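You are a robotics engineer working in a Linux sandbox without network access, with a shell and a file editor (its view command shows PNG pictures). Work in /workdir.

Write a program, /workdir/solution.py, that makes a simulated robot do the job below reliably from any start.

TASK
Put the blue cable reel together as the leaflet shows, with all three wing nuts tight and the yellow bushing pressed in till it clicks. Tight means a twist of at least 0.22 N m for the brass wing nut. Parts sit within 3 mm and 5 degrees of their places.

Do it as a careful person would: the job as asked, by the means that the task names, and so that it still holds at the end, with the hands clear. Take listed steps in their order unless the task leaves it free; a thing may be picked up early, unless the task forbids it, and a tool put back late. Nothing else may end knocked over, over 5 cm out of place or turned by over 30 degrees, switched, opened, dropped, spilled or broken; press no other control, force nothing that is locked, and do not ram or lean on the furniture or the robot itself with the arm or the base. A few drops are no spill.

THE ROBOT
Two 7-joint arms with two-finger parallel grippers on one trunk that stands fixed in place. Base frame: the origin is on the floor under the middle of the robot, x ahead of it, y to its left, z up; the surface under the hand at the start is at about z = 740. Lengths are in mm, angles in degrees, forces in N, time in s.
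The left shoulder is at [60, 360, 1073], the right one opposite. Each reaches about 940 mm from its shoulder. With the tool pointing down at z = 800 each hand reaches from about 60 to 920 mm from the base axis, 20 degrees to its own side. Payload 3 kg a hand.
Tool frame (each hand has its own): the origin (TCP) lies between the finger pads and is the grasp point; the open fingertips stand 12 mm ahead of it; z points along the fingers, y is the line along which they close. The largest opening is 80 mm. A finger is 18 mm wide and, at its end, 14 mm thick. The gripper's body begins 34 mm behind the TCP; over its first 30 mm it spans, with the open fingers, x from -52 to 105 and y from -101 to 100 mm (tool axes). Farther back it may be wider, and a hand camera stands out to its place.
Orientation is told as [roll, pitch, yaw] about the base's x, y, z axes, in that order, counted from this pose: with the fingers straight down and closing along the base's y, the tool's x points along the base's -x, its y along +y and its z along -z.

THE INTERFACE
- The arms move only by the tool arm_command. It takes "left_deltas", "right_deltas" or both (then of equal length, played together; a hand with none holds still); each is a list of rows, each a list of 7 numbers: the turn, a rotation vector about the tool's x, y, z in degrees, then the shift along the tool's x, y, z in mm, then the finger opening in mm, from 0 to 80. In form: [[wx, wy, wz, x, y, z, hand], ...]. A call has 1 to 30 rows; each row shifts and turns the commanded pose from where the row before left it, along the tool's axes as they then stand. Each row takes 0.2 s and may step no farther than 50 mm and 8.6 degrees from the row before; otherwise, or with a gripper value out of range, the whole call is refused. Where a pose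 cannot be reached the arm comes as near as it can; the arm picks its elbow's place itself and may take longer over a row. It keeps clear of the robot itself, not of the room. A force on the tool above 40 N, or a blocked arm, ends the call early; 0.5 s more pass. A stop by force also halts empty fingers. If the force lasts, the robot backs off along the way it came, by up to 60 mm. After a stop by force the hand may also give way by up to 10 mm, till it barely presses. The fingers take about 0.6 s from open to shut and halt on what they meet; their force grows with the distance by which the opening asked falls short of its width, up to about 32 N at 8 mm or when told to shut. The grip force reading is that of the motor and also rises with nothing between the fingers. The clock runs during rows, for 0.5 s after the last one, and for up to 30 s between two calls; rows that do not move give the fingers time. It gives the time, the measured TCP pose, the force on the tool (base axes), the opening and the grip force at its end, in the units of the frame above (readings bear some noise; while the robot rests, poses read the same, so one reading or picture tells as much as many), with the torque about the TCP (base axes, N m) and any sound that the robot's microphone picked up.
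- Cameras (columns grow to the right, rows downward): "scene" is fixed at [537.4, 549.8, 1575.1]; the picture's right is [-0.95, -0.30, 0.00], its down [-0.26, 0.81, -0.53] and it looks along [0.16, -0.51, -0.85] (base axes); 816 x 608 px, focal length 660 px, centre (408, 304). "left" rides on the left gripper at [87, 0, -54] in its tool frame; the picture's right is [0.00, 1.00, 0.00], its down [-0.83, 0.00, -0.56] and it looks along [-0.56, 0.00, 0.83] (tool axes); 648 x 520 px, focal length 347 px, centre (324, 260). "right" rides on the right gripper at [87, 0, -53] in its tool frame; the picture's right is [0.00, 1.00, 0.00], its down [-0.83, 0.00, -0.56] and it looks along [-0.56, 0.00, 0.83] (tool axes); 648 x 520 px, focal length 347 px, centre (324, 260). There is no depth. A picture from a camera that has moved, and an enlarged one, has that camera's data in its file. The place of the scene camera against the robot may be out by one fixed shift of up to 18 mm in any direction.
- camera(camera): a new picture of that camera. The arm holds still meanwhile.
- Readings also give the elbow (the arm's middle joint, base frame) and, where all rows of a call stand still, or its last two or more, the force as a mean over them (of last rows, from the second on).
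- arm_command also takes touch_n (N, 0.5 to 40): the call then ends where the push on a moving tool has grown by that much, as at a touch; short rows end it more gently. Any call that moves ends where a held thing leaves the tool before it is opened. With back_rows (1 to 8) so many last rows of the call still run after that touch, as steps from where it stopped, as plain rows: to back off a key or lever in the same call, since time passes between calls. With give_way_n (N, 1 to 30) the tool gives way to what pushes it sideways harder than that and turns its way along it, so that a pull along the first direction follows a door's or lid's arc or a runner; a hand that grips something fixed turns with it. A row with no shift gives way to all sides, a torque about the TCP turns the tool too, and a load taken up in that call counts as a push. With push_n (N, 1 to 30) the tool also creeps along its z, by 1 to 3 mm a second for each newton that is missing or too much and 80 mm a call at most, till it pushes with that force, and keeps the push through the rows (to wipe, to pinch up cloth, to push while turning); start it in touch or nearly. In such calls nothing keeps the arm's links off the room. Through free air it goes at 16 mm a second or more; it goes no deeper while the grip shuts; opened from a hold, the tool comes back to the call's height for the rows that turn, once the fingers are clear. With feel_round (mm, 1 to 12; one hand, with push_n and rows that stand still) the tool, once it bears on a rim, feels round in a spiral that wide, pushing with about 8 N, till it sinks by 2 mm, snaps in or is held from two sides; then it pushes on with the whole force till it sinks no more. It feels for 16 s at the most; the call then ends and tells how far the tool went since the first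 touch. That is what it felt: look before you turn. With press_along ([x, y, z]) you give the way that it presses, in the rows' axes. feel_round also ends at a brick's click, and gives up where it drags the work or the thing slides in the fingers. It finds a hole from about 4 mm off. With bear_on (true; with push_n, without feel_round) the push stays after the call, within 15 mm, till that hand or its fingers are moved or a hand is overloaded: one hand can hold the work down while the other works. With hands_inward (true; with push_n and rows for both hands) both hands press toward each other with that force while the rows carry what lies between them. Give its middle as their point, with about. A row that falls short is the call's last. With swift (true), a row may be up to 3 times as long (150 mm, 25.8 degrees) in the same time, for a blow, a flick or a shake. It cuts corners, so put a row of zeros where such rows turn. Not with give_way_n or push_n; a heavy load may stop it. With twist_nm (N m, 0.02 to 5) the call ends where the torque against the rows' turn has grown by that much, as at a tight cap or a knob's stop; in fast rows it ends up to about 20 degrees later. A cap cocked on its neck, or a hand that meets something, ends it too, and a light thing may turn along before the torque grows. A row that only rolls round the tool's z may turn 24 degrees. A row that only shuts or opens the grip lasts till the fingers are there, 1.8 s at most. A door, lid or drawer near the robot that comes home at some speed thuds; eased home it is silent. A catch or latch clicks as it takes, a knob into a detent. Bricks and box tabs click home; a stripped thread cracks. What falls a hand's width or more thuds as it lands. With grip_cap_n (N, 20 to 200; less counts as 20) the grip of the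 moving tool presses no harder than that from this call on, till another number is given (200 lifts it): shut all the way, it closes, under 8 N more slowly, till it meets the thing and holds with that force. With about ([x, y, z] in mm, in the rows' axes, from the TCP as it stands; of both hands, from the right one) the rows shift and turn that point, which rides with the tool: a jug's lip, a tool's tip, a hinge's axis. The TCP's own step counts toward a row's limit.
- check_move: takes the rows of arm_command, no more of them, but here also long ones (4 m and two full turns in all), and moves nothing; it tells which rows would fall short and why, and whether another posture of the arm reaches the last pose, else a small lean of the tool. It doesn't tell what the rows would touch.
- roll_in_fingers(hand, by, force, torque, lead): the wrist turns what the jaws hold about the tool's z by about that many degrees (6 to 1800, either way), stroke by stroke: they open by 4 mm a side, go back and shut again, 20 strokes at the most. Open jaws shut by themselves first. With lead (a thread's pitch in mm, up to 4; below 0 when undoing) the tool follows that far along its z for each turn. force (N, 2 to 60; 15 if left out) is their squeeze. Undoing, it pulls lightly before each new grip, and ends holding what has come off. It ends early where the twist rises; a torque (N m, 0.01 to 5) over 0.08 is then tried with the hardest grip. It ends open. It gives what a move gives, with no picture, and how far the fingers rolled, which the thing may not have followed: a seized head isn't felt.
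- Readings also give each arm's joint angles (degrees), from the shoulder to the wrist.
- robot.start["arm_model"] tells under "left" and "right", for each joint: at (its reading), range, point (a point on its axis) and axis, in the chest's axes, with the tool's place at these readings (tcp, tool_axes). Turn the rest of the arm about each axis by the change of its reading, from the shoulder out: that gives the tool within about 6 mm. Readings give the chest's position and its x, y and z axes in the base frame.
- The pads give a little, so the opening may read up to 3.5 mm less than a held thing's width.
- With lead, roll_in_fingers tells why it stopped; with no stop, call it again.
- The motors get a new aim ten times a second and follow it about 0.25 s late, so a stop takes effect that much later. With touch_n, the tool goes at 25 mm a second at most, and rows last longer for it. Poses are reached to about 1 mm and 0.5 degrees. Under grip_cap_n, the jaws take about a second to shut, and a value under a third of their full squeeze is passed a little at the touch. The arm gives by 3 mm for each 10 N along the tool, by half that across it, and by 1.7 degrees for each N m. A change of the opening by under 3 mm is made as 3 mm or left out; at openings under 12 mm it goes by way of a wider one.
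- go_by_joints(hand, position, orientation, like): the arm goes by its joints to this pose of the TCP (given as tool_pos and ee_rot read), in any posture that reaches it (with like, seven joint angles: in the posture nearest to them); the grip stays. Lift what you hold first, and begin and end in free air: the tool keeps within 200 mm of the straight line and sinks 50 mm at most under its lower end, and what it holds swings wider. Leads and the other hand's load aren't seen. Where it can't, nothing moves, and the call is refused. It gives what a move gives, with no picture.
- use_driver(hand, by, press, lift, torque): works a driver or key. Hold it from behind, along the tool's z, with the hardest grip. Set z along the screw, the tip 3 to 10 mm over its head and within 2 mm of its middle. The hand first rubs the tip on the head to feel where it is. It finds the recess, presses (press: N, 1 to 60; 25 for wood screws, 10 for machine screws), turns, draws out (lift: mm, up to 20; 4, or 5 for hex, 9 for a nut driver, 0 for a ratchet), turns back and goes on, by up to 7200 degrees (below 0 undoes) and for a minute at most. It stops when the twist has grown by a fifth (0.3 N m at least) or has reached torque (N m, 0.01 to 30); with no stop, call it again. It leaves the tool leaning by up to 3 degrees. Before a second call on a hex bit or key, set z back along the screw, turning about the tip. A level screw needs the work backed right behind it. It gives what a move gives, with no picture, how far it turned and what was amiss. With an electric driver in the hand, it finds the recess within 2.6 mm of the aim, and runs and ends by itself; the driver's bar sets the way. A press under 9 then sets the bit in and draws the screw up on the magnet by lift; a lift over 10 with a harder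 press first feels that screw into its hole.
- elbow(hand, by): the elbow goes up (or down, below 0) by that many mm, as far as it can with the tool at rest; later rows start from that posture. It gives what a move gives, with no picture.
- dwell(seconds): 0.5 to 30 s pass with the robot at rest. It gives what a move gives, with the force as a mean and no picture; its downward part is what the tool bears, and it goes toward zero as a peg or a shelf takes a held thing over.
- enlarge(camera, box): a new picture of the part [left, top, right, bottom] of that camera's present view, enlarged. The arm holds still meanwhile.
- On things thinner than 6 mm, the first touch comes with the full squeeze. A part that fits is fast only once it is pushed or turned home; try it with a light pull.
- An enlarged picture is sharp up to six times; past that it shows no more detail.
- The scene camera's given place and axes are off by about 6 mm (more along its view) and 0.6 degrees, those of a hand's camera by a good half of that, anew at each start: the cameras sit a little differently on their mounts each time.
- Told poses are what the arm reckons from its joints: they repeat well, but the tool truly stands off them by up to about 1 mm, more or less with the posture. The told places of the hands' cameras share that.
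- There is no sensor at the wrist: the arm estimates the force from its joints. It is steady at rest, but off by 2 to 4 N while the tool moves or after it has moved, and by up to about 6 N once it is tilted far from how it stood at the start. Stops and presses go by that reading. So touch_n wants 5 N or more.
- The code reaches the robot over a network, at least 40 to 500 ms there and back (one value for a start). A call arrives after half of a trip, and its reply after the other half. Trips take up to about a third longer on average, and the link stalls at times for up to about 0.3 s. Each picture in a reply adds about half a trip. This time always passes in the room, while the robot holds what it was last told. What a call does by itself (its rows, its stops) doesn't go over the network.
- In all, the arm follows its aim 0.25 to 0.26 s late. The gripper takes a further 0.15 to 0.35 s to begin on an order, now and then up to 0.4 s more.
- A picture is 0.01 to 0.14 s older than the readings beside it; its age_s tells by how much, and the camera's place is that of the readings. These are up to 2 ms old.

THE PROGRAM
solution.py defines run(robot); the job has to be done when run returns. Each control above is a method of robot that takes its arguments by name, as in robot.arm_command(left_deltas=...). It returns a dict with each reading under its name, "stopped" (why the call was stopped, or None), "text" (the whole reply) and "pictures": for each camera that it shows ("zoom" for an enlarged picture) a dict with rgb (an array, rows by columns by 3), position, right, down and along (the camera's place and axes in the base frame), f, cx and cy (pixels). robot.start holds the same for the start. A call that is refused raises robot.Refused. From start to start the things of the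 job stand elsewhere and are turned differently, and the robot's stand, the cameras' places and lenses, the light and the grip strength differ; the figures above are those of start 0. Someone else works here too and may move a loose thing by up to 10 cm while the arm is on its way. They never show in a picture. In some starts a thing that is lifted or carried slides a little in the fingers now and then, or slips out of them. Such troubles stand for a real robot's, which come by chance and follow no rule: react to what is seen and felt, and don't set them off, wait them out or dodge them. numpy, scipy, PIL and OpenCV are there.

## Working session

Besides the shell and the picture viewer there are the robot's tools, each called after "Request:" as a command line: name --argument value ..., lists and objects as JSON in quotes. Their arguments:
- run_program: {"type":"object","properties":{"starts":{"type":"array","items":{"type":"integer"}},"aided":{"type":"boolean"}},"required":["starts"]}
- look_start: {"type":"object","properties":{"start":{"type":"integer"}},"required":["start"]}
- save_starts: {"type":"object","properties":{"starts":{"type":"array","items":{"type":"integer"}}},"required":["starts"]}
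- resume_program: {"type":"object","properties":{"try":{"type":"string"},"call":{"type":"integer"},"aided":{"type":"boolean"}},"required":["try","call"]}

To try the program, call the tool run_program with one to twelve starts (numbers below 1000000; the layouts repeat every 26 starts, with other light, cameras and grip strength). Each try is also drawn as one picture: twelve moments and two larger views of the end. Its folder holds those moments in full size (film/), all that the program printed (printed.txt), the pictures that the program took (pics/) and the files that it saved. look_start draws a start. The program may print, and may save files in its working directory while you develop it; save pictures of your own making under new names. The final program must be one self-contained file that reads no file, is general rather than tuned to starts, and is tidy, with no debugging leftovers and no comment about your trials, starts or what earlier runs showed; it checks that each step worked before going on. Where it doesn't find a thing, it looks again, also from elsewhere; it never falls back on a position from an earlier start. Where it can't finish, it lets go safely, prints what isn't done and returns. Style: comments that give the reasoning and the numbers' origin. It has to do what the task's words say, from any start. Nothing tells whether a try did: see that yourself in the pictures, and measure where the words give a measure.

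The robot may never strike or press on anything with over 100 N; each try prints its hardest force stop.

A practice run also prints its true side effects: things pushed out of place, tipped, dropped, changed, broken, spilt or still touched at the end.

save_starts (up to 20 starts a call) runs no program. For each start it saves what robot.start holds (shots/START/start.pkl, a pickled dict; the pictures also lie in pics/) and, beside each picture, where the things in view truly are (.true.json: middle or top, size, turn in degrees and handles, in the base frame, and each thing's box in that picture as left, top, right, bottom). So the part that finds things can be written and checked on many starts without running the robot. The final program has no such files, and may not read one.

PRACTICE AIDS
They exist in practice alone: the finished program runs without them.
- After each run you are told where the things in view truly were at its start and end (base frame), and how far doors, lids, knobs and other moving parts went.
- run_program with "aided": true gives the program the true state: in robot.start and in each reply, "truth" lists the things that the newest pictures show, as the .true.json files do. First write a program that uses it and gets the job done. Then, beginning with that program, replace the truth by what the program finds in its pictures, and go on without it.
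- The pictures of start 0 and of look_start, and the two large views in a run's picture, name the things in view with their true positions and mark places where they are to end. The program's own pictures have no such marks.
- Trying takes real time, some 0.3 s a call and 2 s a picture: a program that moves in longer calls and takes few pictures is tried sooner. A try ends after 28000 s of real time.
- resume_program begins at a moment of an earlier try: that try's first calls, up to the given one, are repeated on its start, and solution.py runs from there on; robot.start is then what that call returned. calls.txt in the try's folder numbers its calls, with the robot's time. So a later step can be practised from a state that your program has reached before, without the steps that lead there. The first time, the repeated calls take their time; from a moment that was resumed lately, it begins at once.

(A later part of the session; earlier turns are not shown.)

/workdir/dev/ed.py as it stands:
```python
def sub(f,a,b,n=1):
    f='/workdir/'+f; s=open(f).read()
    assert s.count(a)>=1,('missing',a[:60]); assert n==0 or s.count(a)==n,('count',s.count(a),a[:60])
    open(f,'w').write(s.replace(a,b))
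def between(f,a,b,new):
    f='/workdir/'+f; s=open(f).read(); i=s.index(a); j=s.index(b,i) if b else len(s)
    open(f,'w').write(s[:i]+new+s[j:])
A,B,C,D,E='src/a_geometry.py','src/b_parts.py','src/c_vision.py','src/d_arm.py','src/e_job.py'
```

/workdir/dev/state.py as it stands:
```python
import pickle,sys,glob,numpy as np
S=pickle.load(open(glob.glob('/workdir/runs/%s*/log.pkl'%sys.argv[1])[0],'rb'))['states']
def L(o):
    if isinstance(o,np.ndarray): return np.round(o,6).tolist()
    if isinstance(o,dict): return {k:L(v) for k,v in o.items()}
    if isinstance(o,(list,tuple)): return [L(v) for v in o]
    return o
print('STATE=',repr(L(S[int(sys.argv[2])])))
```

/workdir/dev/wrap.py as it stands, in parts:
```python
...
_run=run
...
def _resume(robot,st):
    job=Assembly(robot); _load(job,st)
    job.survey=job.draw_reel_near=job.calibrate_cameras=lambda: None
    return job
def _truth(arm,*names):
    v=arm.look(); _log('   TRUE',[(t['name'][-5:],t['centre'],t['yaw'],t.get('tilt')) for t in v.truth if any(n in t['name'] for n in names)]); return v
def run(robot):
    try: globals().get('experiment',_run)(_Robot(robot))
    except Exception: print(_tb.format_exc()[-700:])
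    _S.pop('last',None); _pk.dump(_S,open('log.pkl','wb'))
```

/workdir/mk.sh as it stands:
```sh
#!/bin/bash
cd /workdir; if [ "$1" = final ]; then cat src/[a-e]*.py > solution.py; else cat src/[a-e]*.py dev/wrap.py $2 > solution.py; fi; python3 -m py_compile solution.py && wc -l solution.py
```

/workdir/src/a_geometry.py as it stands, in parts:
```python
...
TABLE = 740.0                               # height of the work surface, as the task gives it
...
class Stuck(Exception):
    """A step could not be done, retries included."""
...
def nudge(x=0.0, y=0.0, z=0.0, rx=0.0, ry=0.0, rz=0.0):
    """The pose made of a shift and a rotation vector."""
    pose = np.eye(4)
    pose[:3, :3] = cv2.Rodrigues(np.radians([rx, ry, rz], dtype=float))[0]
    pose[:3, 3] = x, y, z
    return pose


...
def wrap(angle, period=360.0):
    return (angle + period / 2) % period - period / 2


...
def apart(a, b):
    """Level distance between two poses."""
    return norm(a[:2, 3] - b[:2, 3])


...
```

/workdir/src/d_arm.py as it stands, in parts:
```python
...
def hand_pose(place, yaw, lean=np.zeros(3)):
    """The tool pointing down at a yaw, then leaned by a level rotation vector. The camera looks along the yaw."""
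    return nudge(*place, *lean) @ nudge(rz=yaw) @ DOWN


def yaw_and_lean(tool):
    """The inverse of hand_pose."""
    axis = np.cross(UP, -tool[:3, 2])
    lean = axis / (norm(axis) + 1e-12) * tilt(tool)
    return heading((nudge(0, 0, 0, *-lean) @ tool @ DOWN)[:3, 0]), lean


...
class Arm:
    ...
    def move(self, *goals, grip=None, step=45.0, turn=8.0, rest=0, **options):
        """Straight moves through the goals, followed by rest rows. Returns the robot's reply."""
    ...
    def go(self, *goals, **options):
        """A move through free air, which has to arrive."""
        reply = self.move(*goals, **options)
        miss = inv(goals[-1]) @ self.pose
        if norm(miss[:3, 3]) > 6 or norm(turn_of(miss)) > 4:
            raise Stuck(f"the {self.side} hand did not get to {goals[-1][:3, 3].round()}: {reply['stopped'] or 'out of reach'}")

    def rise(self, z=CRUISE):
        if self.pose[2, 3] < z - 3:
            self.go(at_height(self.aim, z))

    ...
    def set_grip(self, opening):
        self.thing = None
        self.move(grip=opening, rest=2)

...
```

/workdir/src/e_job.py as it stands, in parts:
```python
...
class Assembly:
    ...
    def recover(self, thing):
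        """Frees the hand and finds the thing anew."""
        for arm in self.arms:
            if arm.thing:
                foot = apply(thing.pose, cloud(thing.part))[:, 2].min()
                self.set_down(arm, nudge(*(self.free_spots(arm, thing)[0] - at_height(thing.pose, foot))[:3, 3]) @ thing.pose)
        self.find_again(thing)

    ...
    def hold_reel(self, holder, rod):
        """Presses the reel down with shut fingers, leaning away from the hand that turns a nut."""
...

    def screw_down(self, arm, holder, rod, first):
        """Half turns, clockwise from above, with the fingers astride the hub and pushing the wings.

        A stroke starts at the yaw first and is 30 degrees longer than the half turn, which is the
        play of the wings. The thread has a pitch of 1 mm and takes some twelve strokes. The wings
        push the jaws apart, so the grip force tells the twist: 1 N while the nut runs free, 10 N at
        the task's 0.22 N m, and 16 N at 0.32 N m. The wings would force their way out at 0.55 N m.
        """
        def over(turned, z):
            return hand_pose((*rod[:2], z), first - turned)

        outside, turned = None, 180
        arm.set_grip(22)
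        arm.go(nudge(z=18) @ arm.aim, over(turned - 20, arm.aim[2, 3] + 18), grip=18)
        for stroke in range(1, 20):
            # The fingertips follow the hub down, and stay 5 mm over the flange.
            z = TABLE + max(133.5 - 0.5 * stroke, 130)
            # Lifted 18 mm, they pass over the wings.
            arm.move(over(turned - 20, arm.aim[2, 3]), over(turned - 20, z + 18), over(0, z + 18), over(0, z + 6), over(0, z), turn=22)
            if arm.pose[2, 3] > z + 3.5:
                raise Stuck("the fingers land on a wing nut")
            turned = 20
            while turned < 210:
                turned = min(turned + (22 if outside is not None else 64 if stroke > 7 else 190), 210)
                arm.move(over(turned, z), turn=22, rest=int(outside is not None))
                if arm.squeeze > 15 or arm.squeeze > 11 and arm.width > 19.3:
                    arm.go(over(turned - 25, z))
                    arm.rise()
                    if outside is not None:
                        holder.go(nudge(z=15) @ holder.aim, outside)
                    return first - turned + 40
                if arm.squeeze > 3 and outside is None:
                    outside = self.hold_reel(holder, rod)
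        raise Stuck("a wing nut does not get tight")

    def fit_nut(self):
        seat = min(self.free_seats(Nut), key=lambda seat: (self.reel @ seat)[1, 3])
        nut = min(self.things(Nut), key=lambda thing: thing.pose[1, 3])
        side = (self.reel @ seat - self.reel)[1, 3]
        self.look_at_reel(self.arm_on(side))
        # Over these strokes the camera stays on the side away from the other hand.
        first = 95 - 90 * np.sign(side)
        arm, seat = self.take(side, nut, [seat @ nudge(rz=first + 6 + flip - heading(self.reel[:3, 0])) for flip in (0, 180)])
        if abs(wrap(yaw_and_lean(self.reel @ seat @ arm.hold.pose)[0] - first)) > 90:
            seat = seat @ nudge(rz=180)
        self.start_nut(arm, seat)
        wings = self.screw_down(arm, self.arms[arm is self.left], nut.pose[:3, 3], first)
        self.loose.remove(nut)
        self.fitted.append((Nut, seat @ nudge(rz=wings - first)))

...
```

```bash
cd /workdir && cat > /tmp/e5.py <<'EOF'
exec(open('/workdir/dev/ed.py').read())
between(E,"    def screw_down(","    def fit_nut(",'''    def screw_down(self, arm, holder, rod, first):
        """Turns a started nut clockwise, in strokes from the yaw first, until it is tight. Returns its yaw.

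        The thread has a pitch of 1 mm and takes some twelve half turns. Past the seat the twist grows
        by 0.003 N m a degree.
        """
        def over(turned, lift=0.0):
            # The fingertips follow the hub down, and stay 5 mm over the flange.
            return hand_pose((*rod[:2], TABLE + max(133.5 - 0.5 * stroke, 130) + lift), first - turned)

        def wind_back(turned, to):
            # Lifted 18 mm, the fingertips pass over the wings.
            arm.move(over(turned), over(turned, 18), over(to, 18), over(to, 6), over(to), turn=22)
            if (arm.pose - over(to))[2, 3] > 3.5:
                raise Stuck("the fingers land on a wing nut")

        # While the nut runs free, the fingers stand astride its hub and push the wings, which lag 36
        # degrees behind. At the seat the wings start to press the jaws apart.
        stroke, turned = 0, 180
        arm.set_grip(22)
        arm.go(over(turned), grip=18)
        while arm.squeeze < 3:
            stroke += 1
            if stroke > 18:
                raise Stuck("a wing nut does not come down on its thread")
            wind_back(turned - 20, 0)
            for turned in (210,) if stroke < 9 else (90, 150, 210):
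                arm.move(over(turned), turn=22)
                if arm.squeeze >= 3:
                    break

        # The rest is done with the jaws shut and the reel held. The twist reading scatters by 0.1 N m
        # and more, so it is taken to 0.4 N m; by then the nut must also have gone 70 degrees further.
        turned, to_go = turned - 36, 70
        arm.set_grip(24)
        arm.go(over(turned))
        outside = self.hold_reel(holder, rod)
        for _ in range(5):
            arm.set_grip(0)
            stopped = arm.move(over(210), turn=6, twist_nm=0.4)["stopped"]
            reached = wrap(first - yaw_and_lean(arm.pose)[0] - 105) + 105
            if stopped and reached < turned + to_go:
                reached = min(turned + to_go, 210)
                arm.move(over(reached), turn=6)
            to_go -= reached - turned
            arm.set_grip(24)
            if stopped and to_go < 1:
                arm.rise()
                holder.go(nudge(z=15) @ holder.aim, outside)
                return first - reached
            turned = reached - 190
            wind_back(reached, turned)
        raise Stuck("a wing nut does not get tight")

''')
sub('dev/wrap.py',"def run(robot):\n    try:","""_sg=Arm.set_grip
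def _set_grip(s,o):
    _sg(s,o)
    if o==24 and globals().get('TRUTH'): _truth(s,'wing nut','upper')
Arm.set_grip=_set_grip
def run(robot):\n    try:""")
EOF
python3 /tmp/e5.py; sed -i "s/if 'screw_down' in names and 'stroke' in loc: g=.*/if 'screw_down' in names and 'stroke' in loc: g=max(0,(loc['stroke']-12)*180+loc['turned']-100)\/7; stop='twist' if 'twist_nm' in kw else None/" dev/mock.py; python3 dev/mock.py 4 | tail -2
cat > dev/res.sh <<'EOF'
#!/bin/bash
# res.sh RUN CALL [extra python]: builds a solution that goes on from a saved state
cd /workdir; (python3 dev/state.py $1 $2; echo "$3"; cat <<'E2'
def experiment(robot):
    job=_resume(robot,STATE)
    if STATE['name'].startswith('astray'): job.recover(job.loose[int(STATE['name'].split()[1])])
    globals()['Assembly']=lambda r: job
    _run(robot)
E2
) > /tmp/x.py; ./mk.sh dev /tmp/x.py
EOF
chmod +x dev/res.sh; dev/res.sh 026 221 "TRUTH=1"; sed -n 219,224p runs/026_start4/calls.txt | cut -c1-150
```

```text
Stopped: the other hand cannot hold the reel. Not fitted: wing nut, wing nut, wing nut, bushing.
sim 527 real 11
1544 solution.py
219 377.5 s arm_command
220 380.0 s arm_command
221 380.1 s camera
222 381.5 s arm_command
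223 381.6 s camera
224 382.1 s check_move
```

```bash
cd /workdir && sed -i "s/stop='twist' if 'twist_nm' in kw else None/stop='twist' if 'twist_nm' in kw else stop/" dev/mock.py; python3 dev/mock.py 4 | tail -2
```

```text
The reel is together.
sim 789 real 12
```

Request:
resume_program --try "026_start4" --call 221 --aided true

```text
start 4: the program ran to its end; ended at 871 s after 251 calls; force stops 0; side effects: none; picture: runs/027_start4/film.png
truly, at the start (base frame, mm): lower reel flange middle [724.0, 18.0, 801.0], turned -106.0 degrees; barrel stave middle [723.0, 373.0, 795.0], turned -88.0 degrees; barrel stave middle [786.0, 376.0, 795.0], turned -88.0 degrees; barrel stave middle [849.0, 378.0, 795.0], turned -88.0 degrees; barrel stave middle [728.0, 269.0, 795.0], turned -88.0 degrees; barrel stave middle [791.0, 272.0, 795.0], turned -88.0 degrees; barrel stave middle [854.0, 274.0, 795.0], turned -88.0 degrees; axle tube middle [596.0, 207.0, 785.0], turned -86.0 degrees; upper reel flange middle [783.0, -286.0, 755.0], turned -89.0 degrees; axle bushing middle [594.0, -177.0, 751.0], turned -65.0 degrees; brass wing nut middle [645.0, 218.0, 749.0], turned -120.0 degrees; brass wing nut middle [638.0, 282.0, 749.0], turned -72.0 degrees; brass wing nut middle [622.0, -308.0, 749.0], turned -111.0 degrees
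truly, at the end (base frame, mm): lower reel flange middle [701.0, -1.0, 801.0], turned 136.0 degrees; barrel stave middle [681.0, 63.0, 795.0], turned 17.0 degrees; barrel stave middle [747.0, 48.0, 795.0], turned -43.0 degrees; barrel stave middle [721.0, -66.0, 795.0], turned -163.0 degrees; barrel stave middle [655.0, -50.0, 795.0], turned 137.0 degrees; barrel stave middle [635.0, 15.0, 795.0], turned 77.0 degrees; axle tube middle [701.0, 0.0, 802.0], turned 142.0 degrees; upper reel flange middle [702.0, -1.0, 851.0], turned -105.0 degrees; axle bushing middle [702.0, -1.0, 867.0], turned -49.0 degrees; brass wing nut middle [662.0, 36.0, 860.0], turned -65.0 degrees; brass wing nut middle [753.0, 14.0, 860.0], turned -109.0 degrees; brass wing nut middle [688.0, -53.0, 860.0], turned -126.0 degrees; stave comb middle [792.0, 324.0, 752.0], turned -87.0 degrees
astray 232 fit_bushing bushing
Stopped: lost the bushing. Not fitted: bushing.
```

```bash
cd /workdir; ls runs | tail -3; cut -c1-250 runs/027_start4/log.txt | grep -v "screw_down<fit_nut.* g [01]\.[0-9] " | head -220
```

```text
025_start4
026_start4
027_start4
1 r look_at_reel<fit_nut [665.4 -11.4 975.4] y0.0 l0.1 f [ 1.4  0.9 -0.4] m-0.16 w 56.8 g 0.2 q7 44 t381 r331 
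    fit locate<see_reel upper flange [2] 0.87 [705.4 -10.9 835.8] y32.0 t0.0 ERR [-1.6  0.1  0.3] y-0.0 truetilt 0 
4 r grip<take [ 624.7 -306.3  930.4] y70.6 l0.2 f [1.  3.1 0.3] m-0.08 w 29.9 g 0.0 q7 -46 t384 r334 
5 r grip<take [ 625.  -305.5  787.4] y70.5 l0.2 f [0.6 1.5 0.7] m-0.17 w 29.9 g 0.1 q7 -35 t386 r335 
    fit locate<grip wing nut [6] 0.17 [ 625.3 -304.1  740. ] y70.7 t0.0 ERR [3.3 3.9 0.5] y1.7 truetilt 0 
    fit locate<grip wing nut [6] 0.78 [ 620.9 -306.6  740. ] y68.6 t0.0 ERR [-1.1  1.4  0.5] y-0.4 truetilt 0 
7 r grip<take [ 621.9 -306.7  775.5] y68.9 l0.2 f [0.3 2.1 3.1] m-0.06 w 29.9 g 0.0 q7 -33 t387 r337 
8 r grip<take [ 621.3 -306.1  755.7] y68.6 l0.2 f [-1.3  1.7  3.3] m-0.06 w 29.9 g 0.0 q7 -31 t389 r339 
9 r grip<take [ 621.2 -306.2  755.8] y68.6 l0.4 f [-1.5  1.   2.5] m-0.03 w 13.6 g 43.1 q7 -31 t390 r340 
10 r grip<take [ 621.  -306.3  760.9] y68.5 l0.4 f [-0.9  1.3 -1.7] m-0.16 w 13.6 g 43.1 q7 -31 t391 r341 
12 r carry<bring [706.9 -65.  892.5] y-169.0 l0.6 f [0.4 0.1 2. ] m0.00 w 13.6 g 43.2 q7 -141 t401 r350 
13 r bring<start_nut [706.1 -64.7 893.2] y-169.1 l0.4 f [0.5 0.5 3.4] m-0.06 w 13.6 g 42.7 q7 -140 t402 r351 
    fit see_held<bring wing nut [14] 0.43 [706.3 -63.9 877.5] y-169.9 t0.2 ERR [-0.7  0.1 -0. ] y-1.9 truetilt 0 inhand [ 0.5 -0.7 15.7] [0.  0.  0.8]
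    fit see_held<bring wing nut [14] 0.41 [716.5 -62.3 883.9] y-171.2 t17.2 ERR [6.8 1.2 6. ] y-3.2 truetilt 0 inhand [10.8 -0.4  9.2] [0.2 1.3 2. ]
    fit see_reel<bring upper flange [14] 0.78 [705.  -10.1 835.6] y32.0 t0.0 ERR [-2.   0.9  0.1] y-0.0 truetilt 0 
    fit locate<start_nut tie rod [14] 1.00 [707.2 -64.9 740. ] y-169.0 t0.0  
15 r lower<start_nut [706.6 -65.6 893.1] y-168.2 l0.4 f [-0.5  2.7  1.6] m-0.24 w 13.6 g 43.4 q7 -141 t403 r354 
16 r lower<start_nut [706.7 -65.  881. ] y-168.2 l0.4 f [0.4 1.  2.1] m0.02 w 13.6 g 42.7 q7 -141 t405 r355 
17 r lower<start_nut [706.4 -65.9 872.6] y-168.2 l0.4 f [0.3 0.3 2. ] m-0.12 w 13.6 g 43.0 q7 -141 t407 r359 stopped in row 4 (right hand): touch; the commanded pose now lies on the row's line, as far along as the tool got
18 r start_nut<fit_nut [706.4 -64.5 872.2] y11.6 l0.5 f [ 1.1 -1.3  2.2] m0.01 w 13.6 g 43.7 q7 26 t412 r381 
21 r wind_back<screw_down [706.1 -64.6 872.3] y-174.8 l0.2 f [0.3 1.5 2. ] m-0.09 w 17.7 g 0.1 q7 -135 t418 r386 
23 r wind_back<screw_down [706.1 -64.8 871.6] y-175.0 l0.2 f [-0.8  2.5  4. ] m0.02 w 17.7 g 0.0 q7 -135 t424 r397 
25 r wind_back<screw_down [706.2 -65.2 872.1] y-174.7 l0.1 f [0.9 2.1 3.4] m0.06 w 17.7 g 0.0 q7 -136 t430 r407 
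27 r wind_back<screw_down [706.2 -65.6 871.3] y-174.8 l0.1 f [-0.6  2.3  2.7] m0.00 w 17.7 g 0.1 q7 -135 t436 r418 
29 r wind_back<screw_down [706.1 -65.7 871. ] y-174.9 l0.1 f [0.  2.1 0.8] m0.03 w 17.7 g 0.1 q7 -135 t441 r428 
31 r wind_back<screw_down [706.3 -65.7 870.5] y-174.7 l0.1 f [0.1 1.1 1.2] m-0.10 w 17.7 g 0.1 q7 -136 t447 r438 
33 r wind_back<screw_down [705.9 -65.2 869.3] y-174.8 l0.1 f [0.6 1.7 2.3] m-0.16 w 17.7 g 0.2 q7 -136 t453 r449 
35 r wind_back<screw_down [706.4 -65.5 869.8] y-175.0 l0.2 f [-0.3  0.7  2.6] m-0.01 w 17.7 g 0.0 q7 -136 t459 r458 
37 r wind_back<screw_down [706.3 -65.4 870.4] y-174.6 l0.2 f [0.8 2.5 2. ] m-0.07 w 17.7 g 0.0 q7 -136 t465 r469 
41 r wind_back<screw_down [705.5 -65.4 870.2] y-174.7 l0.4 f [-0.9  2.6  2.2] m-0.14 w 17.7 g 0.1 q7 -136 t473 r484 
45 r wind_back<screw_down [706.2 -65.  870.1] y-174.8 l0.1 f [0.3 1.  2.1] m0.09 w 17.7 g 0.1 q7 -136 t480 r497 
49 r wind_back<screw_down [705.7 -65.1 870.1] y-174.7 l0.1 f [-0.2  3.   2.7] m-0.05 w 17.7 g 0.0 q7 -136 t487 r513 
50 r screw_down<fit_nut [706.  -65.3 869.7] y95.7 l0.3 f [2.2 0.3 0.2] m0.12 w 17.1 g 10.9 q7 -52 t489 r518 
   TRUE [('lange', [706.0, -11.0, 851.0], -89.0, 0), ('g nut', [645.0, 218.0, 749.0], -120.0, 0), ('g nut', [638.0, 282.0, 749.0], -72.0, 0), ('g nut', [706.0, -65.0, 860.0], -47.0, 0)]
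55 l hold_reel<screw_down [704.8 145.6 974.3] y-89.9 l37.9 f [ 1.3 -0.6  0.4] m0.20 w 0.0 g 30.1 q7 -109 t496 r525 
56 l hold_reel<screw_down [705.2  86.1 876.7] y-89.8 l37.9 f [ 1.1 -0.2  0.9] m0.14 w 0.0 g 29.9 q7 -113 t498 r526 
57 l hold_reel<screw_down [705.4  86.1 866.3] y-89.8 l38.0 f [ 2.  -0.3  1.8] m0.03 w 0.0 g 29.5 q7 -114 t500 r529 stopped in row 6 (left hand): touch; the commanded pose now lies on the row's line, as far along as the tool got
58 l hold_reel<screw_down [705.5  86.1 866.2] y-89.9 l38.1 f [-0.6  0.3  9.6] m0.02 w 0.0 g 29.4 q7 -114 t501 r535 
59 r screw_down<fit_nut [706.  -64.9 871.6] y131.2 l0.3 f [2.2 3.5 4.4] m-0.05 w 4.9 g 42.9 q7 -85 t503 r542 
60 r screw_down<fit_nut [705.8 -64.9 871.5] y96.5 l0.3 f [2.9 1.8 1.3] m0.20 w 4.9 g 42.7 q7 -53 t505 r557 stopped in row 7 (right hand): the torque grew by the amount asked
61 r screw_down<fit_nut [706.1 -64.9 871.3] y61.4 l0.1 f [ 0.9 -1.8  4.5] m0.29 w 5.2 g 42.6 q7 -21 t507 r568 
   TRUE [('lange', [706.0, -11.0, 851.0], -90.0, 0), ('g nut', [645.0, 218.0, 749.0], -120.0, 0), ('g nut', [638.0, 282.0, 749.0], -72.0, 0), ('g nut', [706.0, -65.0, 860.0], -112.0, 0)]
65 l screw_down<fit_nut [704.2 145.  970.3] y-90.2 l38.0 f [ 1.2 -1.1  0.4] m0.07 w 0.0 g 29.9 q7 -110 t512 r587 
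== STATE 65 fit_nut
66 r park<arm_on [ 479.4 -399.   999.4] y0.1 l0.4 f [2.3 2.3 1.8] m0.13 w 24.1 g 0.1 q7 -13 t515 r589 
67 l look_at_reel<fit_nut [665.   -9.9 974.6] y0.2 l0.1 f [-0.3  1.9  1. ] m0.13 w 0.0 g 30.5 q7 20 t518 r591 
    fit locate<see_reel upper flange [68] 0.80 [706.6 -11.3 835.4] y30.2 t0.0 ERR [ 0.6 -0.3 -0.1] y0.2 truetilt 0 
70 l grip<take [645.7 213.7 929.6] y-120.1 l0.2 f [-0.8  0.5  1.3] m-0.01 w 29.9 g 0.1 q7 -112 t523 r594 
71 l grip<take [644.2 214.3 788.3] y-120.0 l0.2 f [-0.9  1.   1. ] m0.03 w 29.9 g 0.1 q7 -116 t525 r595 
    fit locate<grip wing nut [72] 0.41 [644.3 215.4 740. ] y57.8 t0.0 ERR [-0.7 -2.6  0.5] y-2.2 truetilt 0 
    fit locate<grip wing nut [72] 0.69 [645.5 217.9 740. ] y58.8 t0.0 ERR [ 0.5 -0.1  0.5] y-1.2 truetilt 0 
73 l grip<take [645.3 217.2 776.3] y-121.1 l0.2 f [0.3 0.6 1. ] m0.08 w 29.9 g 0.0 q7 -117 t526 r596 
74 l grip<take [645.2 217.9 755.7] y-121.0 l0.2 f [0.7 0.8 1.5] m0.05 w 29.9 g 0.0 q7 -118 t528 r597 
75 l grip<take [645.2 217.8 755.7] y-121.0 l0.2 f [0.7 0.7 1.4] m0.06 w 13.6 g 43.4 q7 -118 t529 r598 
76 l grip<take [645.1 217.9 761.3] y-121.0 l0.2 f [-0.7  0.1  0. ] m0.06 w 13.6 g 43.0 q7 -118 t530 r599 
78 l carry<bring [659.7  15.8 892. ] y10.5 l0.4 f [-1.3 -0.5  0.5] m0.08 w 13.6 g 42.5 q7 23 t539 r608 
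79 l bring<start_nut [659.8  14.8 892.9] y11.0 l0.4 f [-0.5 -0.5 -0.2] m0.02 w 13.6 g 42.8 q7 24 t540 r610 
    fit see_held<bring wing nut [80] 0.57 [659.8  14.5 877.3] y-169.9 t0.3 ERR [-0.2 -0.5 -0.2] y-1.9 truetilt 0 inhand [-0.  -0.2 15.6] [0.  0.  0.9]
    fit see_held<bring wing nut [80] 0.52 [657.1  14.  878.7] y-170.1 t11.2 ERR [-1.1 -0.6  1. ] y-2.1 truetilt 0 inhand [ 2.7 -0.2 14.3] [ 0.1 -1.   1. ]
    fit see_reel<bring upper flange [80] 0.89 [706.8 -11.7 835.6] y30.2 t0.0 ERR [ 0.8 -0.7  0.1] y0.2 truetilt 0 
    fit locate<start_nut tie rod [80] 1.00 [658.2  14.6 740. ] y-169.0 t0.0  
81 l lower<start_nut [659.   14.3 893.1] y11.5 l0.4 f [1.2 1.4 0.2] m0.08 w 13.6 g 43.3 q7 24 t542 r612 
82 l lower<start_nut [658.   14.5 880.9] y11.5 l0.4 f [0.4 1.3 1.3] m0.16 w 13.6 g 43.2 q7 24 t544 r613 
83 l lower<start_nut [658.3  14.3 872.3] y12.0 l0.4 f [0.9 0.4 0.1] m0.03 w 13.6 g 43.1 q7 25 t545 r617 stopped in row 4 (left hand): touch; the commanded pose now lies on the row's line, as far along as the tool got
84 l start_nut<fit_nut [657.7  14.2 872. ] y-168.4 l0.4 f [-2.   1.   2.1] m0.11 w 13.6 g 42.5 q7 -137 t551 r633 
87 l wind_back<screw_down [658.   15.  872.6] y5.1 l0.1 f [ 0.1 -0.2  0. ] m0.08 w 17.7 g 0.0 q7 22 t557 r639 
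89 l wind_back<screw_down [658.   14.4 872.3] y5.2 l0.4 f [-1.1  0.1  0.8] m0.11 w 17.7 g 0.0 q7 22 t563 r647 
91 l wind_back<screw_down [658.3  15.  870.9] y5.1 l0.3 f [-0.5  0.4  0.7] m0.02 w 17.7 g 0.0 q7 23 t569 r654 
93 l wind_back<screw_down [657.8  15.2 870.9] y5.3 l0.2 f [-0.6 -0.6  0.8] m-0.01 w 17.7 g 0.1 q7 24 t575 r662 
95 l wind_back<screw_down [658.   15.1 871. ] y5.2 l0.1 f [0.5 0.8 0.6] m0.10 w 17.7 g 0.0 q7 24 t581 r669 
97 l wind_back<screw_down [657.8  15.3 870.1] y5.4 l0.1 f [-0.9  1.1  0.6] m0.02 w 17.7 g 0.1 q7 24 t587 r677 
99 l wind_back<screw_down [658.1  14.7 870.3] y5.2 l0.3 f [-0.3  1.1  2. ] m0.05 w 17.7 g 0.1 q7 25 t592 r683 
101 l wind_back<screw_down [657.3  14.4 869.8] y5.1 l0.1 f [0.  0.2 0.9] m0.09 w 17.7 g 0.0 q7 26 t598 r691 
103 l wind_back<screw_down [658.   14.4 870.1] y5.0 l0.1 f [ 0.6 -0.8  0.7] m0.10 w 17.7 g 0.1 q7 26 t604 r699 
107 l wind_back<screw_down [658.   14.5 869.9] y5.1 l0.1 f [-0.1  0.9  1.2] m0.18 w 17.7 g 0.0 q7 28 t611 r709 
111 l wind_back<screw_down [657.3  14.2 870.5] y5.1 l0.2 f [-1.2  0.3  1.3] m0.07 w 17.7 g 0.0 q7 27 t619 r721 
114 l screw_down<fit_nut [657.4  14.4 870.3] y154.6 l0.2 f [-2.7  0.4  0. ] m0.16 w 18.3 g 3.1 q7 -163 t623 r731 
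   TRUE [('lange', [706.0, -12.0, 851.0], -90.0, 0), ('g nut', [658.0, 15.0, 860.0], 13.0, 0), ('g nut', [638.0, 282.0, 749.0], -72.0, 0), ('g nut', [706.0, -66.0, 860.0], -111.0, 0)]
119 r hold_reel<screw_down [ 759.6 -157.4  973.9] y109.9 l38.1 f [-1.2  3.4  2.4] m-0.19 w 0.0 g 32.8 q7 -102 t631 r738 
120 r hold_reel<screw_down [ 739.3 -101.6  877. ] y109.8 l38.1 f [-0.2  3.3  2.2] m-0.04 w 0.0 g 32.8 q7 -103 t632 r739 
121 r hold_reel<screw_down [ 739.6 -102.   865.8] y109.8 l38.0 f [0.3 6.  4.2] m0.00 w 0.0 g 33.2 q7 -103 t634 r744 stopped in row 6 (right hand): touch; the commanded pose now lies on the row's line, as far along as the tool got
122 r hold_reel<screw_down [ 739.6 -102.   865.7] y109.9 l38.1 f [-1.9  5.5 10.1] m0.02 w 0.0 g 32.9 q7 -103 t636 r756 
123 l screw_down<fit_nut [657.3  14.5 870.5] y-169.0 l0.1 f [-1.2  1.2  1.1] m0.03 w 13.6 g 42.9 q7 -130 t637 r768 
124 l screw_down<fit_nut [657.9  15.  871.9] y155.5 l0.2 f [0.7 4.3 3.6] m0.23 w 4.9 g 43.4 q7 -162 t639 r792 
   TRUE [('lange', [706.0, -11.0, 851.0], -90.0, 0), ('g nut', [658.0, 15.0, 860.0], -18.0, 0), ('g nut', [638.0, 282.0, 749.0], -72.0, 0), ('g nut', [706.0, -66.0, 860.0], -111.0, 0)]
127 l wind_back<screw_down [657.6  13.8 869.1] y-14.5 l0.3 f [-0.3  0.1  2.1] m0.01 w 23.8 g 0.0 q7 11 t645 r843 
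128 l screw_down<fit_nut [657.4  14.  869.3] y-14.5 l0.3 f [ 0.5 -0.5  0.8] m0.08 w 13.6 g 43.1 q7 11 t646 r856 
129 l screw_down<fit_nut [657.7  14.3 869.3] y-75.6 l0.1 f [0.2 0.2 0.7] m0.11 w 12.8 g 43.5 q7 -43 t650 r889 stopped in row 12 (left hand): the torque grew by the amount asked
   TRUE [('lange', [706.0, -12.0, 851.0], -90.0, 0), ('g nut', [658.0, 14.0, 860.0], -51.0, 0), ('g nut', [638.0, 282.0, 749.0], -72.0, 0), ('g nut', [706.0, -66.0, 860.0], -111.0, 0)]
133 r screw_down<fit_nut [ 759.6 -158.8  971.2] y109.8 l38.0 f [0.  4.4 0.2] m0.07 w 0.0 g 33.6 q7 -102 t654 r920 
== STATE 133 fit_nut
134 r park<arm_on [ 479.8 -400.4  998.1] y0.3 l0.2 f [1.5 1.9 0.8] m0.01 w 0.0 g 33.4 q7 -12 t658 r922 
135 l look_at_reel<fit_nut [666.9 -11.2 974.5] y-0.3 l0.2 f [-0.1  0.5  1.2] m-0.14 w 23.8 g 0.1 q7 28 t661 r924 
    fit locate<see_reel upper flange [136] 0.75 [705.6 -12.1 835.4] y30.8 t0.0 ERR [-0.4 -0.1 -0.1] y0.8 truetilt 0 
138 l grip<take [640.8 282.5 930.3] y-71.6 l0.3 f [-0.3  0.4  1.6] m0.08 w 29.9 g 0.0 q7 -64 t664 r927 
139 l grip<take [640.1 282.6 787.5] y-71.5 l0.1 f [-0.4  1.1  1.5] m0.05 w 29.9 g 0.1 q7 -65 t666 r928 
    fit locate<grip wing nut [140] 0.66 [638.6 281.8 740. ] y-73.0 t0.0 ERR [ 0.6 -0.2  0.5] y-1.0 truetilt 0 
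141 l grip<take [638.8 281.6 776.1] y-72.9 l0.2 f [ 0.3 -0.2  0.5] m0.08 w 29.9 g 0.1 q7 -66 t667 r930 
142 l grip<take [639.4 281.8 755.9] y-72.8 l0.2 f [1.5 0.6 1.1] m0.15 w 29.9 g 0.1 q7 -66 t669 r931 
143 l grip<take [638.9 281.7 756.1] y-72.8 l0.2 f [0.7 1.5 1.7] m0.06 w 13.6 g 42.9 q7 -66 t670 r933 
144 l grip<take [638.3 281.6 761.7] y-72.9 l0.2 f [0.1 1.5 0.8] m0.00 w 13.6 g 43.0 q7 -66 t671 r934 
146 l carry<bring [752.   15.  893.3] y11.0 l0.1 f [-0.3  0.6  0.3] m0.04 w 13.6 g 43.0 q7 32 t679 r942 
147 l bring<start_nut [751.8  15.2 892.7] y11.0 l0.1 f [-0.6 -0.6  0.1] m0.05 w 13.6 g 43.0 q7 32 t680 r943 
    fit see_held<bring wing nut [148] 0.56 [751.6  14.7 876.4] y9.9 t0.2 ERR [ 0.6 -0.3 -0.1] y-2.1 truetilt 0 inhand [ 0.3 -0.5 16.3] [0.  0.1 1.1]
    fit see_held<bring wing nut [148] 0.31 [740.1  12.9 883.9] y10.7 t16.0 ERR [-8.3 -1.6  7. ] y-1.3 truetilt 0 inhand [11.9 -0.   8.8] [ 0.1 -0.1  0.2]
    fit see_reel<bring upper flange [148] 0.67 [705.9 -12.7 835.7] y30.8 t0.0 ERR [-0.1 -0.7  0.2] y0.8 truetilt 0 
    fit locate<start_nut tie rod [148] 1.00 [751.1  14.8 740. ] y11.0 t0.0  
149 l lower<start_nut [751.8  15.1 892.7] y12.0 l0.1 f [-0.3  0.4  1.1] m0.03 w 13.6 g 43.1 q7 33 t682 r945 
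150 l lower<start_nut [751.5  15.2 880.5] y12.0 l0.1 f [-0.3  0.   0.9] m0.14 w 13.6 g 42.5 q7 33 t683 r947 
151 l lower<start_nut [751.7  15.2 872.8] y12.0 l0.2 f [0.  1.5 1.8] m0.07 w 13.6 g 42.3 q7 33 t685 r950 stopped in row 4 (left hand): touch; the commanded pose now lies on the row's line, as far along as the tool got
152 l start_nut<fit_nut [751.   14.  872.2] y-168.3 l0.4 f [-0.3  2.4  2.6] m0.08 w 13.6 g 42.6 q7 -135 t690 r969 
155 l wind_back<screw_down [751.4  14.7 872.8] y5.2 l0.2 f [-0.4  0.1  2.3] m0.07 w 17.7 g 0.0 q7 28 t696 r974 
157 l wind_back<screw_down [750.8  14.8 872. ] y5.2 l0.2 f [ 0.5 -0.2  0.1] m0.16 w 17.7 g 0.1 q7 29 t702 r984 
159 l wind_back<screw_down [751.2  14.8 872. ] y5.2 l0.2 f [-0.1  0.6  0.8] m0.04 w 17.7 g 0.0 q7 29 t708 r993 
161 l wind_back<screw_down [751.1  15.  871.6] y5.0 l0.2 f [0.4 0.3 0.2] m0.03 w 17.7 g 0.0 q7 29 t714 r1002 
163 l wind_back<screw_down [751.1  14.6 870.2] y5.2 l0.1 f [ 0.1 -0.1  0.7] m0.04 w 17.7 g 0.0 q7 29 t720 r1012 
165 l wind_back<screw_down [751.   14.  869.6] y5.0 l0.1 f [-0.8  1.4  1.1] m0.15 w 17.7 g 0.0 q7 29 t725 r1021 
167 l wind_back<screw_down [751.   14.4 870.2] y5.1 l0.2 f [-0.8 -0.2  2.3] m0.06 w 17.7 g 0.0 q7 29 t731 r1029 
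169 l wind_back<screw_down [751.1  14.9 869.7] y5.2 l0.1 f [-1.   0.3  3. ] m0.10 w 17.7 g 0.1 q7 30 t737 r1039 
171 l wind_back<screw_down [751.3  14.4 869.9] y5.1 l0.1 f [ 0.6 -0.1  1.6] m0.04 w 17.7 g 0.1 q7 30 t743 r1049 
175 l wind_back<screw_down [751.   15.  869.6] y5.1 l0.1 f [-0.2  0.3  1.6] m0.16 w 17.7 g 0.2 q7 30 t750 r1064 
179 l wind_back<screw_down [751.3  14.5 869.1] y5.2 l0.4 f [0.6 1.  1.4] m0.10 w 17.7 g 0.0 q7 30 t758 r1079 
183 l wind_back<screw_down [751.3  14.5 870.6] y5.0 l0.3 f [0.5 1.7 1.1] m0.10 w 17.7 g 0.0 q7 30 t765 r1095 
184 l screw_down<fit_nut [751.3  14.3 869.9] y-84.6 l0.2 f [-0.8  1.   1.2] m0.16 w 15.9 g 5.6 q7 -52 t768 r1100 
   TRUE [('lange', [701.0, -1.0, 851.0], -105.0, 0), ('g nut', [661.0, 36.0, 860.0], -65.0, 0), ('g nut', [752.0, 14.0, 860.0], -50.0, 0), ('g nut', [687.0, -54.0, 860.0], -126.0, 0)]
189 r hold_reel<screw_down [ 678.3 -164.9  974.8] y80.2 l38.1 f [ 0.6  3.1 -0.2] m-0.07 w 0.0 g 33.1 q7 -98 t774 r1107 
190 r hold_reel<screw_down [ 688.5 -107.1  877.4] y80.1 l38.1 f [-0.9  3.   1.6] m-0.34 w 0.0 g 33.6 q7 -99 t776 r1108 
191 r hold_reel<screw_down [ 689.2 -107.3  865.8] y80.1 l38.1 f [0.5 2.4 1.7] m-0.22 w 0.0 g 32.8 q7 -100 t778 r1112 stopped in row 7 (right hand): touch; the commanded pose now lies on the row's line, as far along as the tool got
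192 r hold_reel<screw_down [ 689.2 -107.2  865.8] y80.2 l38.1 f [-1.7  2.3  9.9] m-0.20 w 0.0 g 32.7 q7 -100 t779 r1125 
193 l screw_down<fit_nut [751.   14.8 871.7] y-49.1 l0.2 f [0.5 0.8 3.6] m-0.01 w 4.9 g 42.8 q7 -19 t781 r1142 
194 l screw_down<fit_nut [751.3  15.  871.6] y-71.2 l0.3 f [ 0.7 -0.9  2.3] m0.22 w 4.9 g 43.1 q7 -40 t783 r1170 stopped in row 5 (left hand): the torque grew by the amount asked
195 l screw_down<fit_nut [752.5  14.7 871.7] y-118.4 l0.2 f [ 2.1 -0.7  4.7] m0.61 w 5.2 g 43.1 q7 -84 t785 r1199 
   TRUE [('lange', [702.0, -1.0, 851.0], -105.0, 0), ('g nut', [662.0, 36.0, 860.0], -65.0, 0), ('g nut', [752.0, 14.0, 860.0], -109.0, 0), ('g nut', [688.0, -54.0, 860.0], -126.0, 0)]
199 r screw_down<fit_nut [ 679.  -166.4  970.3] y80.0 l38.1 f [-1.   4.1 -1. ] m-0.43 w 0.0 g 33.1 q7 -98 t789 r1236 
== STATE 199 fit_nut
200 l park<arm_on [482.7 401.8 999.5] y-0.3 l0.2 f [0.5 0.8 1.4] m0.04 w 24.4 g 0.0 q7 -6 t793 r1238 
201 r look_at_reel<fit_bushing [665.4 -13.1 974.1] y0.1 l0.1 f [ 1.   2.5 -0.4] m-0.11 w 0.0 g 33.1 q7 31 t797 r1240 
    fit locate<see_reel upper flange [202] 0.11 [704.9 -11.9 836. ] y31.3 t0.0 ERR [  2.9 -10.9   0.5] y16.3 truetilt 0 
    fit locate<see_reel upper flange [202] 0.82 [701.    0.  835.5] y15.5 t0.0 ERR [-1.  1.  0.] y0.5 truetilt 0 
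204 r grip<take [ 597.6 -175.9  930.5] y60.2 l0.0 f [-0.1  2.2  0.5] m-0.15 w 64.1 g 0.1 q7 -39 t800 r1243 
205 r grip<take [ 597.1 -176.   792.9] y60.1 l0.0 f [-0.3  0.9  0.7] m-0.08 w 64.1 g 0.1 q7 -35 t801 r1243 
    fit locate<grip bushing [206] 0.80 [ 593.7 -175.1  739.9] y-0.0 t0.0 ERR [-0.3  1.9 -0.1] y0.0 truetilt 0 
207 r grip<take [ 593.8 -175.3  780.8] y60.2 l0.0 f [0.1 1.9 2.5] m-0.04 w 64.1 g 0.1 q7 -35 t802 r1245 
208 r grip<take [ 593.7 -174.8  766.7] y60.2 l0.0 f [-1.3  2.3  3.2] m-0.08 w 64.1 g 0.0 q7 -34 t804 r1245 
209 r grip<take [ 593.7 -174.8  766.8] y60.2 l0.0 f [-1.3  2.3  3.4] m-0.08 w 40.3 g 42.8 q7 -34 t806 r1247 
210 r grip<take [ 593.9 -174.7  772. ] y60.2 l0.0 f [ 0.3  1.7 -0.6] m-0.15 w 40.3 g 43.2 q7 -35 t807 r1248 
211 r carry<bring [701.8   0.7 903.5] y75.4 l0.1 f [-0.9 -0.5  2.5] m-0.22 w 40.3 g 43.1 q7 -40 t813 r1254 
212 r bring<insert [701.7   0.1 905.3] y75.4 l0.0 f [-0.3 -0.2  1.2] m-0.25 w 40.3 g 43.2 q7 -40 t814 r1256 
    fit see_held<bring bushing [213] 0.35 [701.5   0.1 878.6] y15.4 t0.1 ERR [ 0.5  1.1 -0.4] y0.0 truetilt 0 inhand [ 0.1  0.2 26.7] [-0.  -0.1  0. ]
    fit see_held<bring bushing [213] 0.98 [700.1  -0.2 879. ] y15.4 t0.4 ERR [-0.9  0.8  0. ] y0.0 truetilt 0 inhand [ 0.7  1.5 26.3] [-0.3  0.3 -0. ]
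    fit see_reel<bring upper flange [213] 0.68 [700.5   0.4 835.5] y15.5 t0.0 ERR [-1.5  1.4  0. ] y0.5 truetilt 0 
214 r lower<insert [702.5   0.5 905.2] y75.4 l0.4 f [-0.7 -1.1  1.4] m-0.14 w 40.3 g 43.2 q7 -40 t815 r1258 
215 r lower<insert [702.5   0.6 897.3] y75.4 l0.5 f [-1.2  0.5  2.5] m-0.17 w 40.3 g 43.0 q7 -40 t817 r1259 
216 r lower<insert [702.4   0.6 882.7] y75.4 l0.4 f [-1.5 -0.7  1.1] m-0.10 w 40.3 g 42.7 q7 -40 t818 r1263 stopped in row 6 (right hand): touch; the commanded pose now lies on the row's line, as far along as the tool got
217 r fit_bushing<g [702.4   0.6 882.7] y75.4 l0.4 f [-1.3 -0.7  1.1] m-0.10 w 52.2 g 0.2 q7 -40 t820 r1267 
218 r fit_bushing<g [700.8   0.4 900.1] y75.4 l0.0 f [ 1.3  0.7 -0.2] m-0.17 w 52.2 g 0.0 q7 -40 t822 r1268 
219 r fit_bushing<g [700.8   0.7 900.7] y75.4 l0.0 f [ 0.9  0.8 -0.2] m-0.18 w 22.3 g 0.1 q7 -40 t823 r1269 
220 r fit_bushing<g [701.1   0.9 890.5] y75.4 l0.0 f [0.5 0.9 4. ] m-0.09 w 22.3 g 0.1 q7 -40 t825 r1272 stopped in row 7 (right hand): touch; the commanded pose now lies on the row's line, as far along as the tool got
221 r fit_bushing<g [700.8   0.9 890.4] y75.4 l0.0 f [0.3 1.7 6.2] m-0.17 w 22.3 g 0.1 q7 -40 t826 r1276 
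222 r fit_bushing<g [701.    1.  890.4] y75.4 l0.1 f [-0.2  1.5  7.7] m-0.17 w 22.3 g 0.0 q7 -40 t828 r1281 
223 r fit_bushing<g [700.8   0.9 890.4] y75.4 l0.1 f [1.3 2.  9.1] m-0.18 w 22.3 g 0.0 q7 -40 t829 r1286 
224 r fit_bushing<g [700.9   1.  890.4] y75.4 l0.2 f [ 0.7  1.2 12.2] m-0.17 w 22.3 g 0.1 q7 -40 t830 r1290 
225 r fit_bushing<g [700.9   1.  890.3] y75.3 l0.2 f [ 0.2  0.9 13.6] m-0.18 w 22.3 g 0.0 q7 -40 t831 r1293 
226 r fit_bushing<g [701.    1.  890.3] y75.3 l0.2 f [-0.9  0.1 16.9] m-0.19 w 22.3 g 0.1 q7 -40 t832 r1297 
227 r fit_bushing<g [701.1   1.  890.3] y75.3 l0.2 f [-1.7 -0.3 18.6] m-0.18 w 22.3 g 0.0 q7 -40 t833 r1301 
228 r fit_bushing<g [701.1   1.1 890.2] y75.3 l0.4 f [-3.  -1.2 21.8] m-0.19 w 22.3 g 0.0 q7 -40 t834 r1304 
229 r fit_bushing<g [701.2   1.1 890.2] y75.3 l0.4 f [-3.7 -1.6 23.5] m-0.18 w 22.3 g 0.0 q7 -40 t835 r1308 
230 r fit_bushing<g [701.2   1.1 890.1] y75.3 l0.4 f [-5.2 -2.4 26.7] m-0.20 w 22.3 g 0.0 q7 -40 t836 r1312 
231 r fit_bushing<g [701.3   1.2 890.1] y75.3 l0.4 f [-5.9 -2.8 28.5] m-0.20 w 22.3 g 0.1 q7 -40 t837 r1315 
232 r fit_bushing<g [700.6   0.2 929.7] y75.3 l0.0 f [1.8 3.2 1. ] m0.02 w 22.3 g 0.1 q7 -40 t838 r1318 
!! ASTRAY fit_bushing bushing [701.    0.3 856.4] y15.4 t0.1 line ['fit_bushing']
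== STATE 232 astray 0
233 r park<arm_on [ 479.1 -400.4 1000.2] y0.1 l0.3 f [1.1 3.7 0.3] m-0.06 w 22.3 g 0.1 q7 -4 t841 r1320 
234 l look_round<find_again [ 589.    -1.2 1014.2] y-0.4 l0.2 f [-0.3  0.7  0.8] m0.01 w 80.0 g 0.2 q7 39 t844 r1321 
236 l look_round<find_again [ 678.7  128.5 1015.4] y-80.3 l0.2 f [ 0.1 -0.2  0.3] m0.03 w 80.0 g 0.0 q7 -52 t847 r1324 
238 l look_round<find_again [ 660.6    0.3 1015.3] y-0.1 l0.1 f [ 0.8 -0.4  0.9] m0.01 w 80.0 g 0.0 q7 35 t850 r1327 
240 l look_round<find_again [ 749.   128.3 1015.7] y-80.1 l0.2 f [-1.4  0.3  0.1] m-0.06 w 80.0 g 0.0 q7 -52 t853 r1329 
242 l look_round<find_again [ 590.1  120.8 1014.3] y-0.0 l0.4 f [-0.1  1.   1. ] m0.10 w 80.0 g 0.1 q7 27 t857 r1332 
244 l look_round<find_again [ 678.3  248.2 1015.1] y-80.0 l0.1 f [-0.3  0.   1.8] m0.05 w 80.0 g 0.1 q7 -64 t860 r1334 
246 l look_round<find_again [ 590.7 -120.3 1015. ] y-0.2 l0.1 f [ 0.9 -0.4  0.5] m0.08 w 80.0 g 0.0 q7 48 t863 r1336 
248 l look_round<find_again [ 678.7    8.8 1015.6] y-80.1 l0.2 f [1.1 0.3 1. ] m0.02 w 80.0 g 0.0 q7 -41 t866 r1339 
Stopped: lost the bushing. Not fitted: bushing.
250 l park<run [479.4 399.8 999.8] y0.3 l0.2 f [0.3 0.  0.3] m-0.09 w 80.0 g 0.0 q7 -9 t869 r1341 
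251 r park<run [ 480.2 -400.1 1000.2] y0.2 l0.2 f [-1.8  2.2  2.6] m-0.16 w 22.3 g 0.1 q7 -4 t870 r1342 
```

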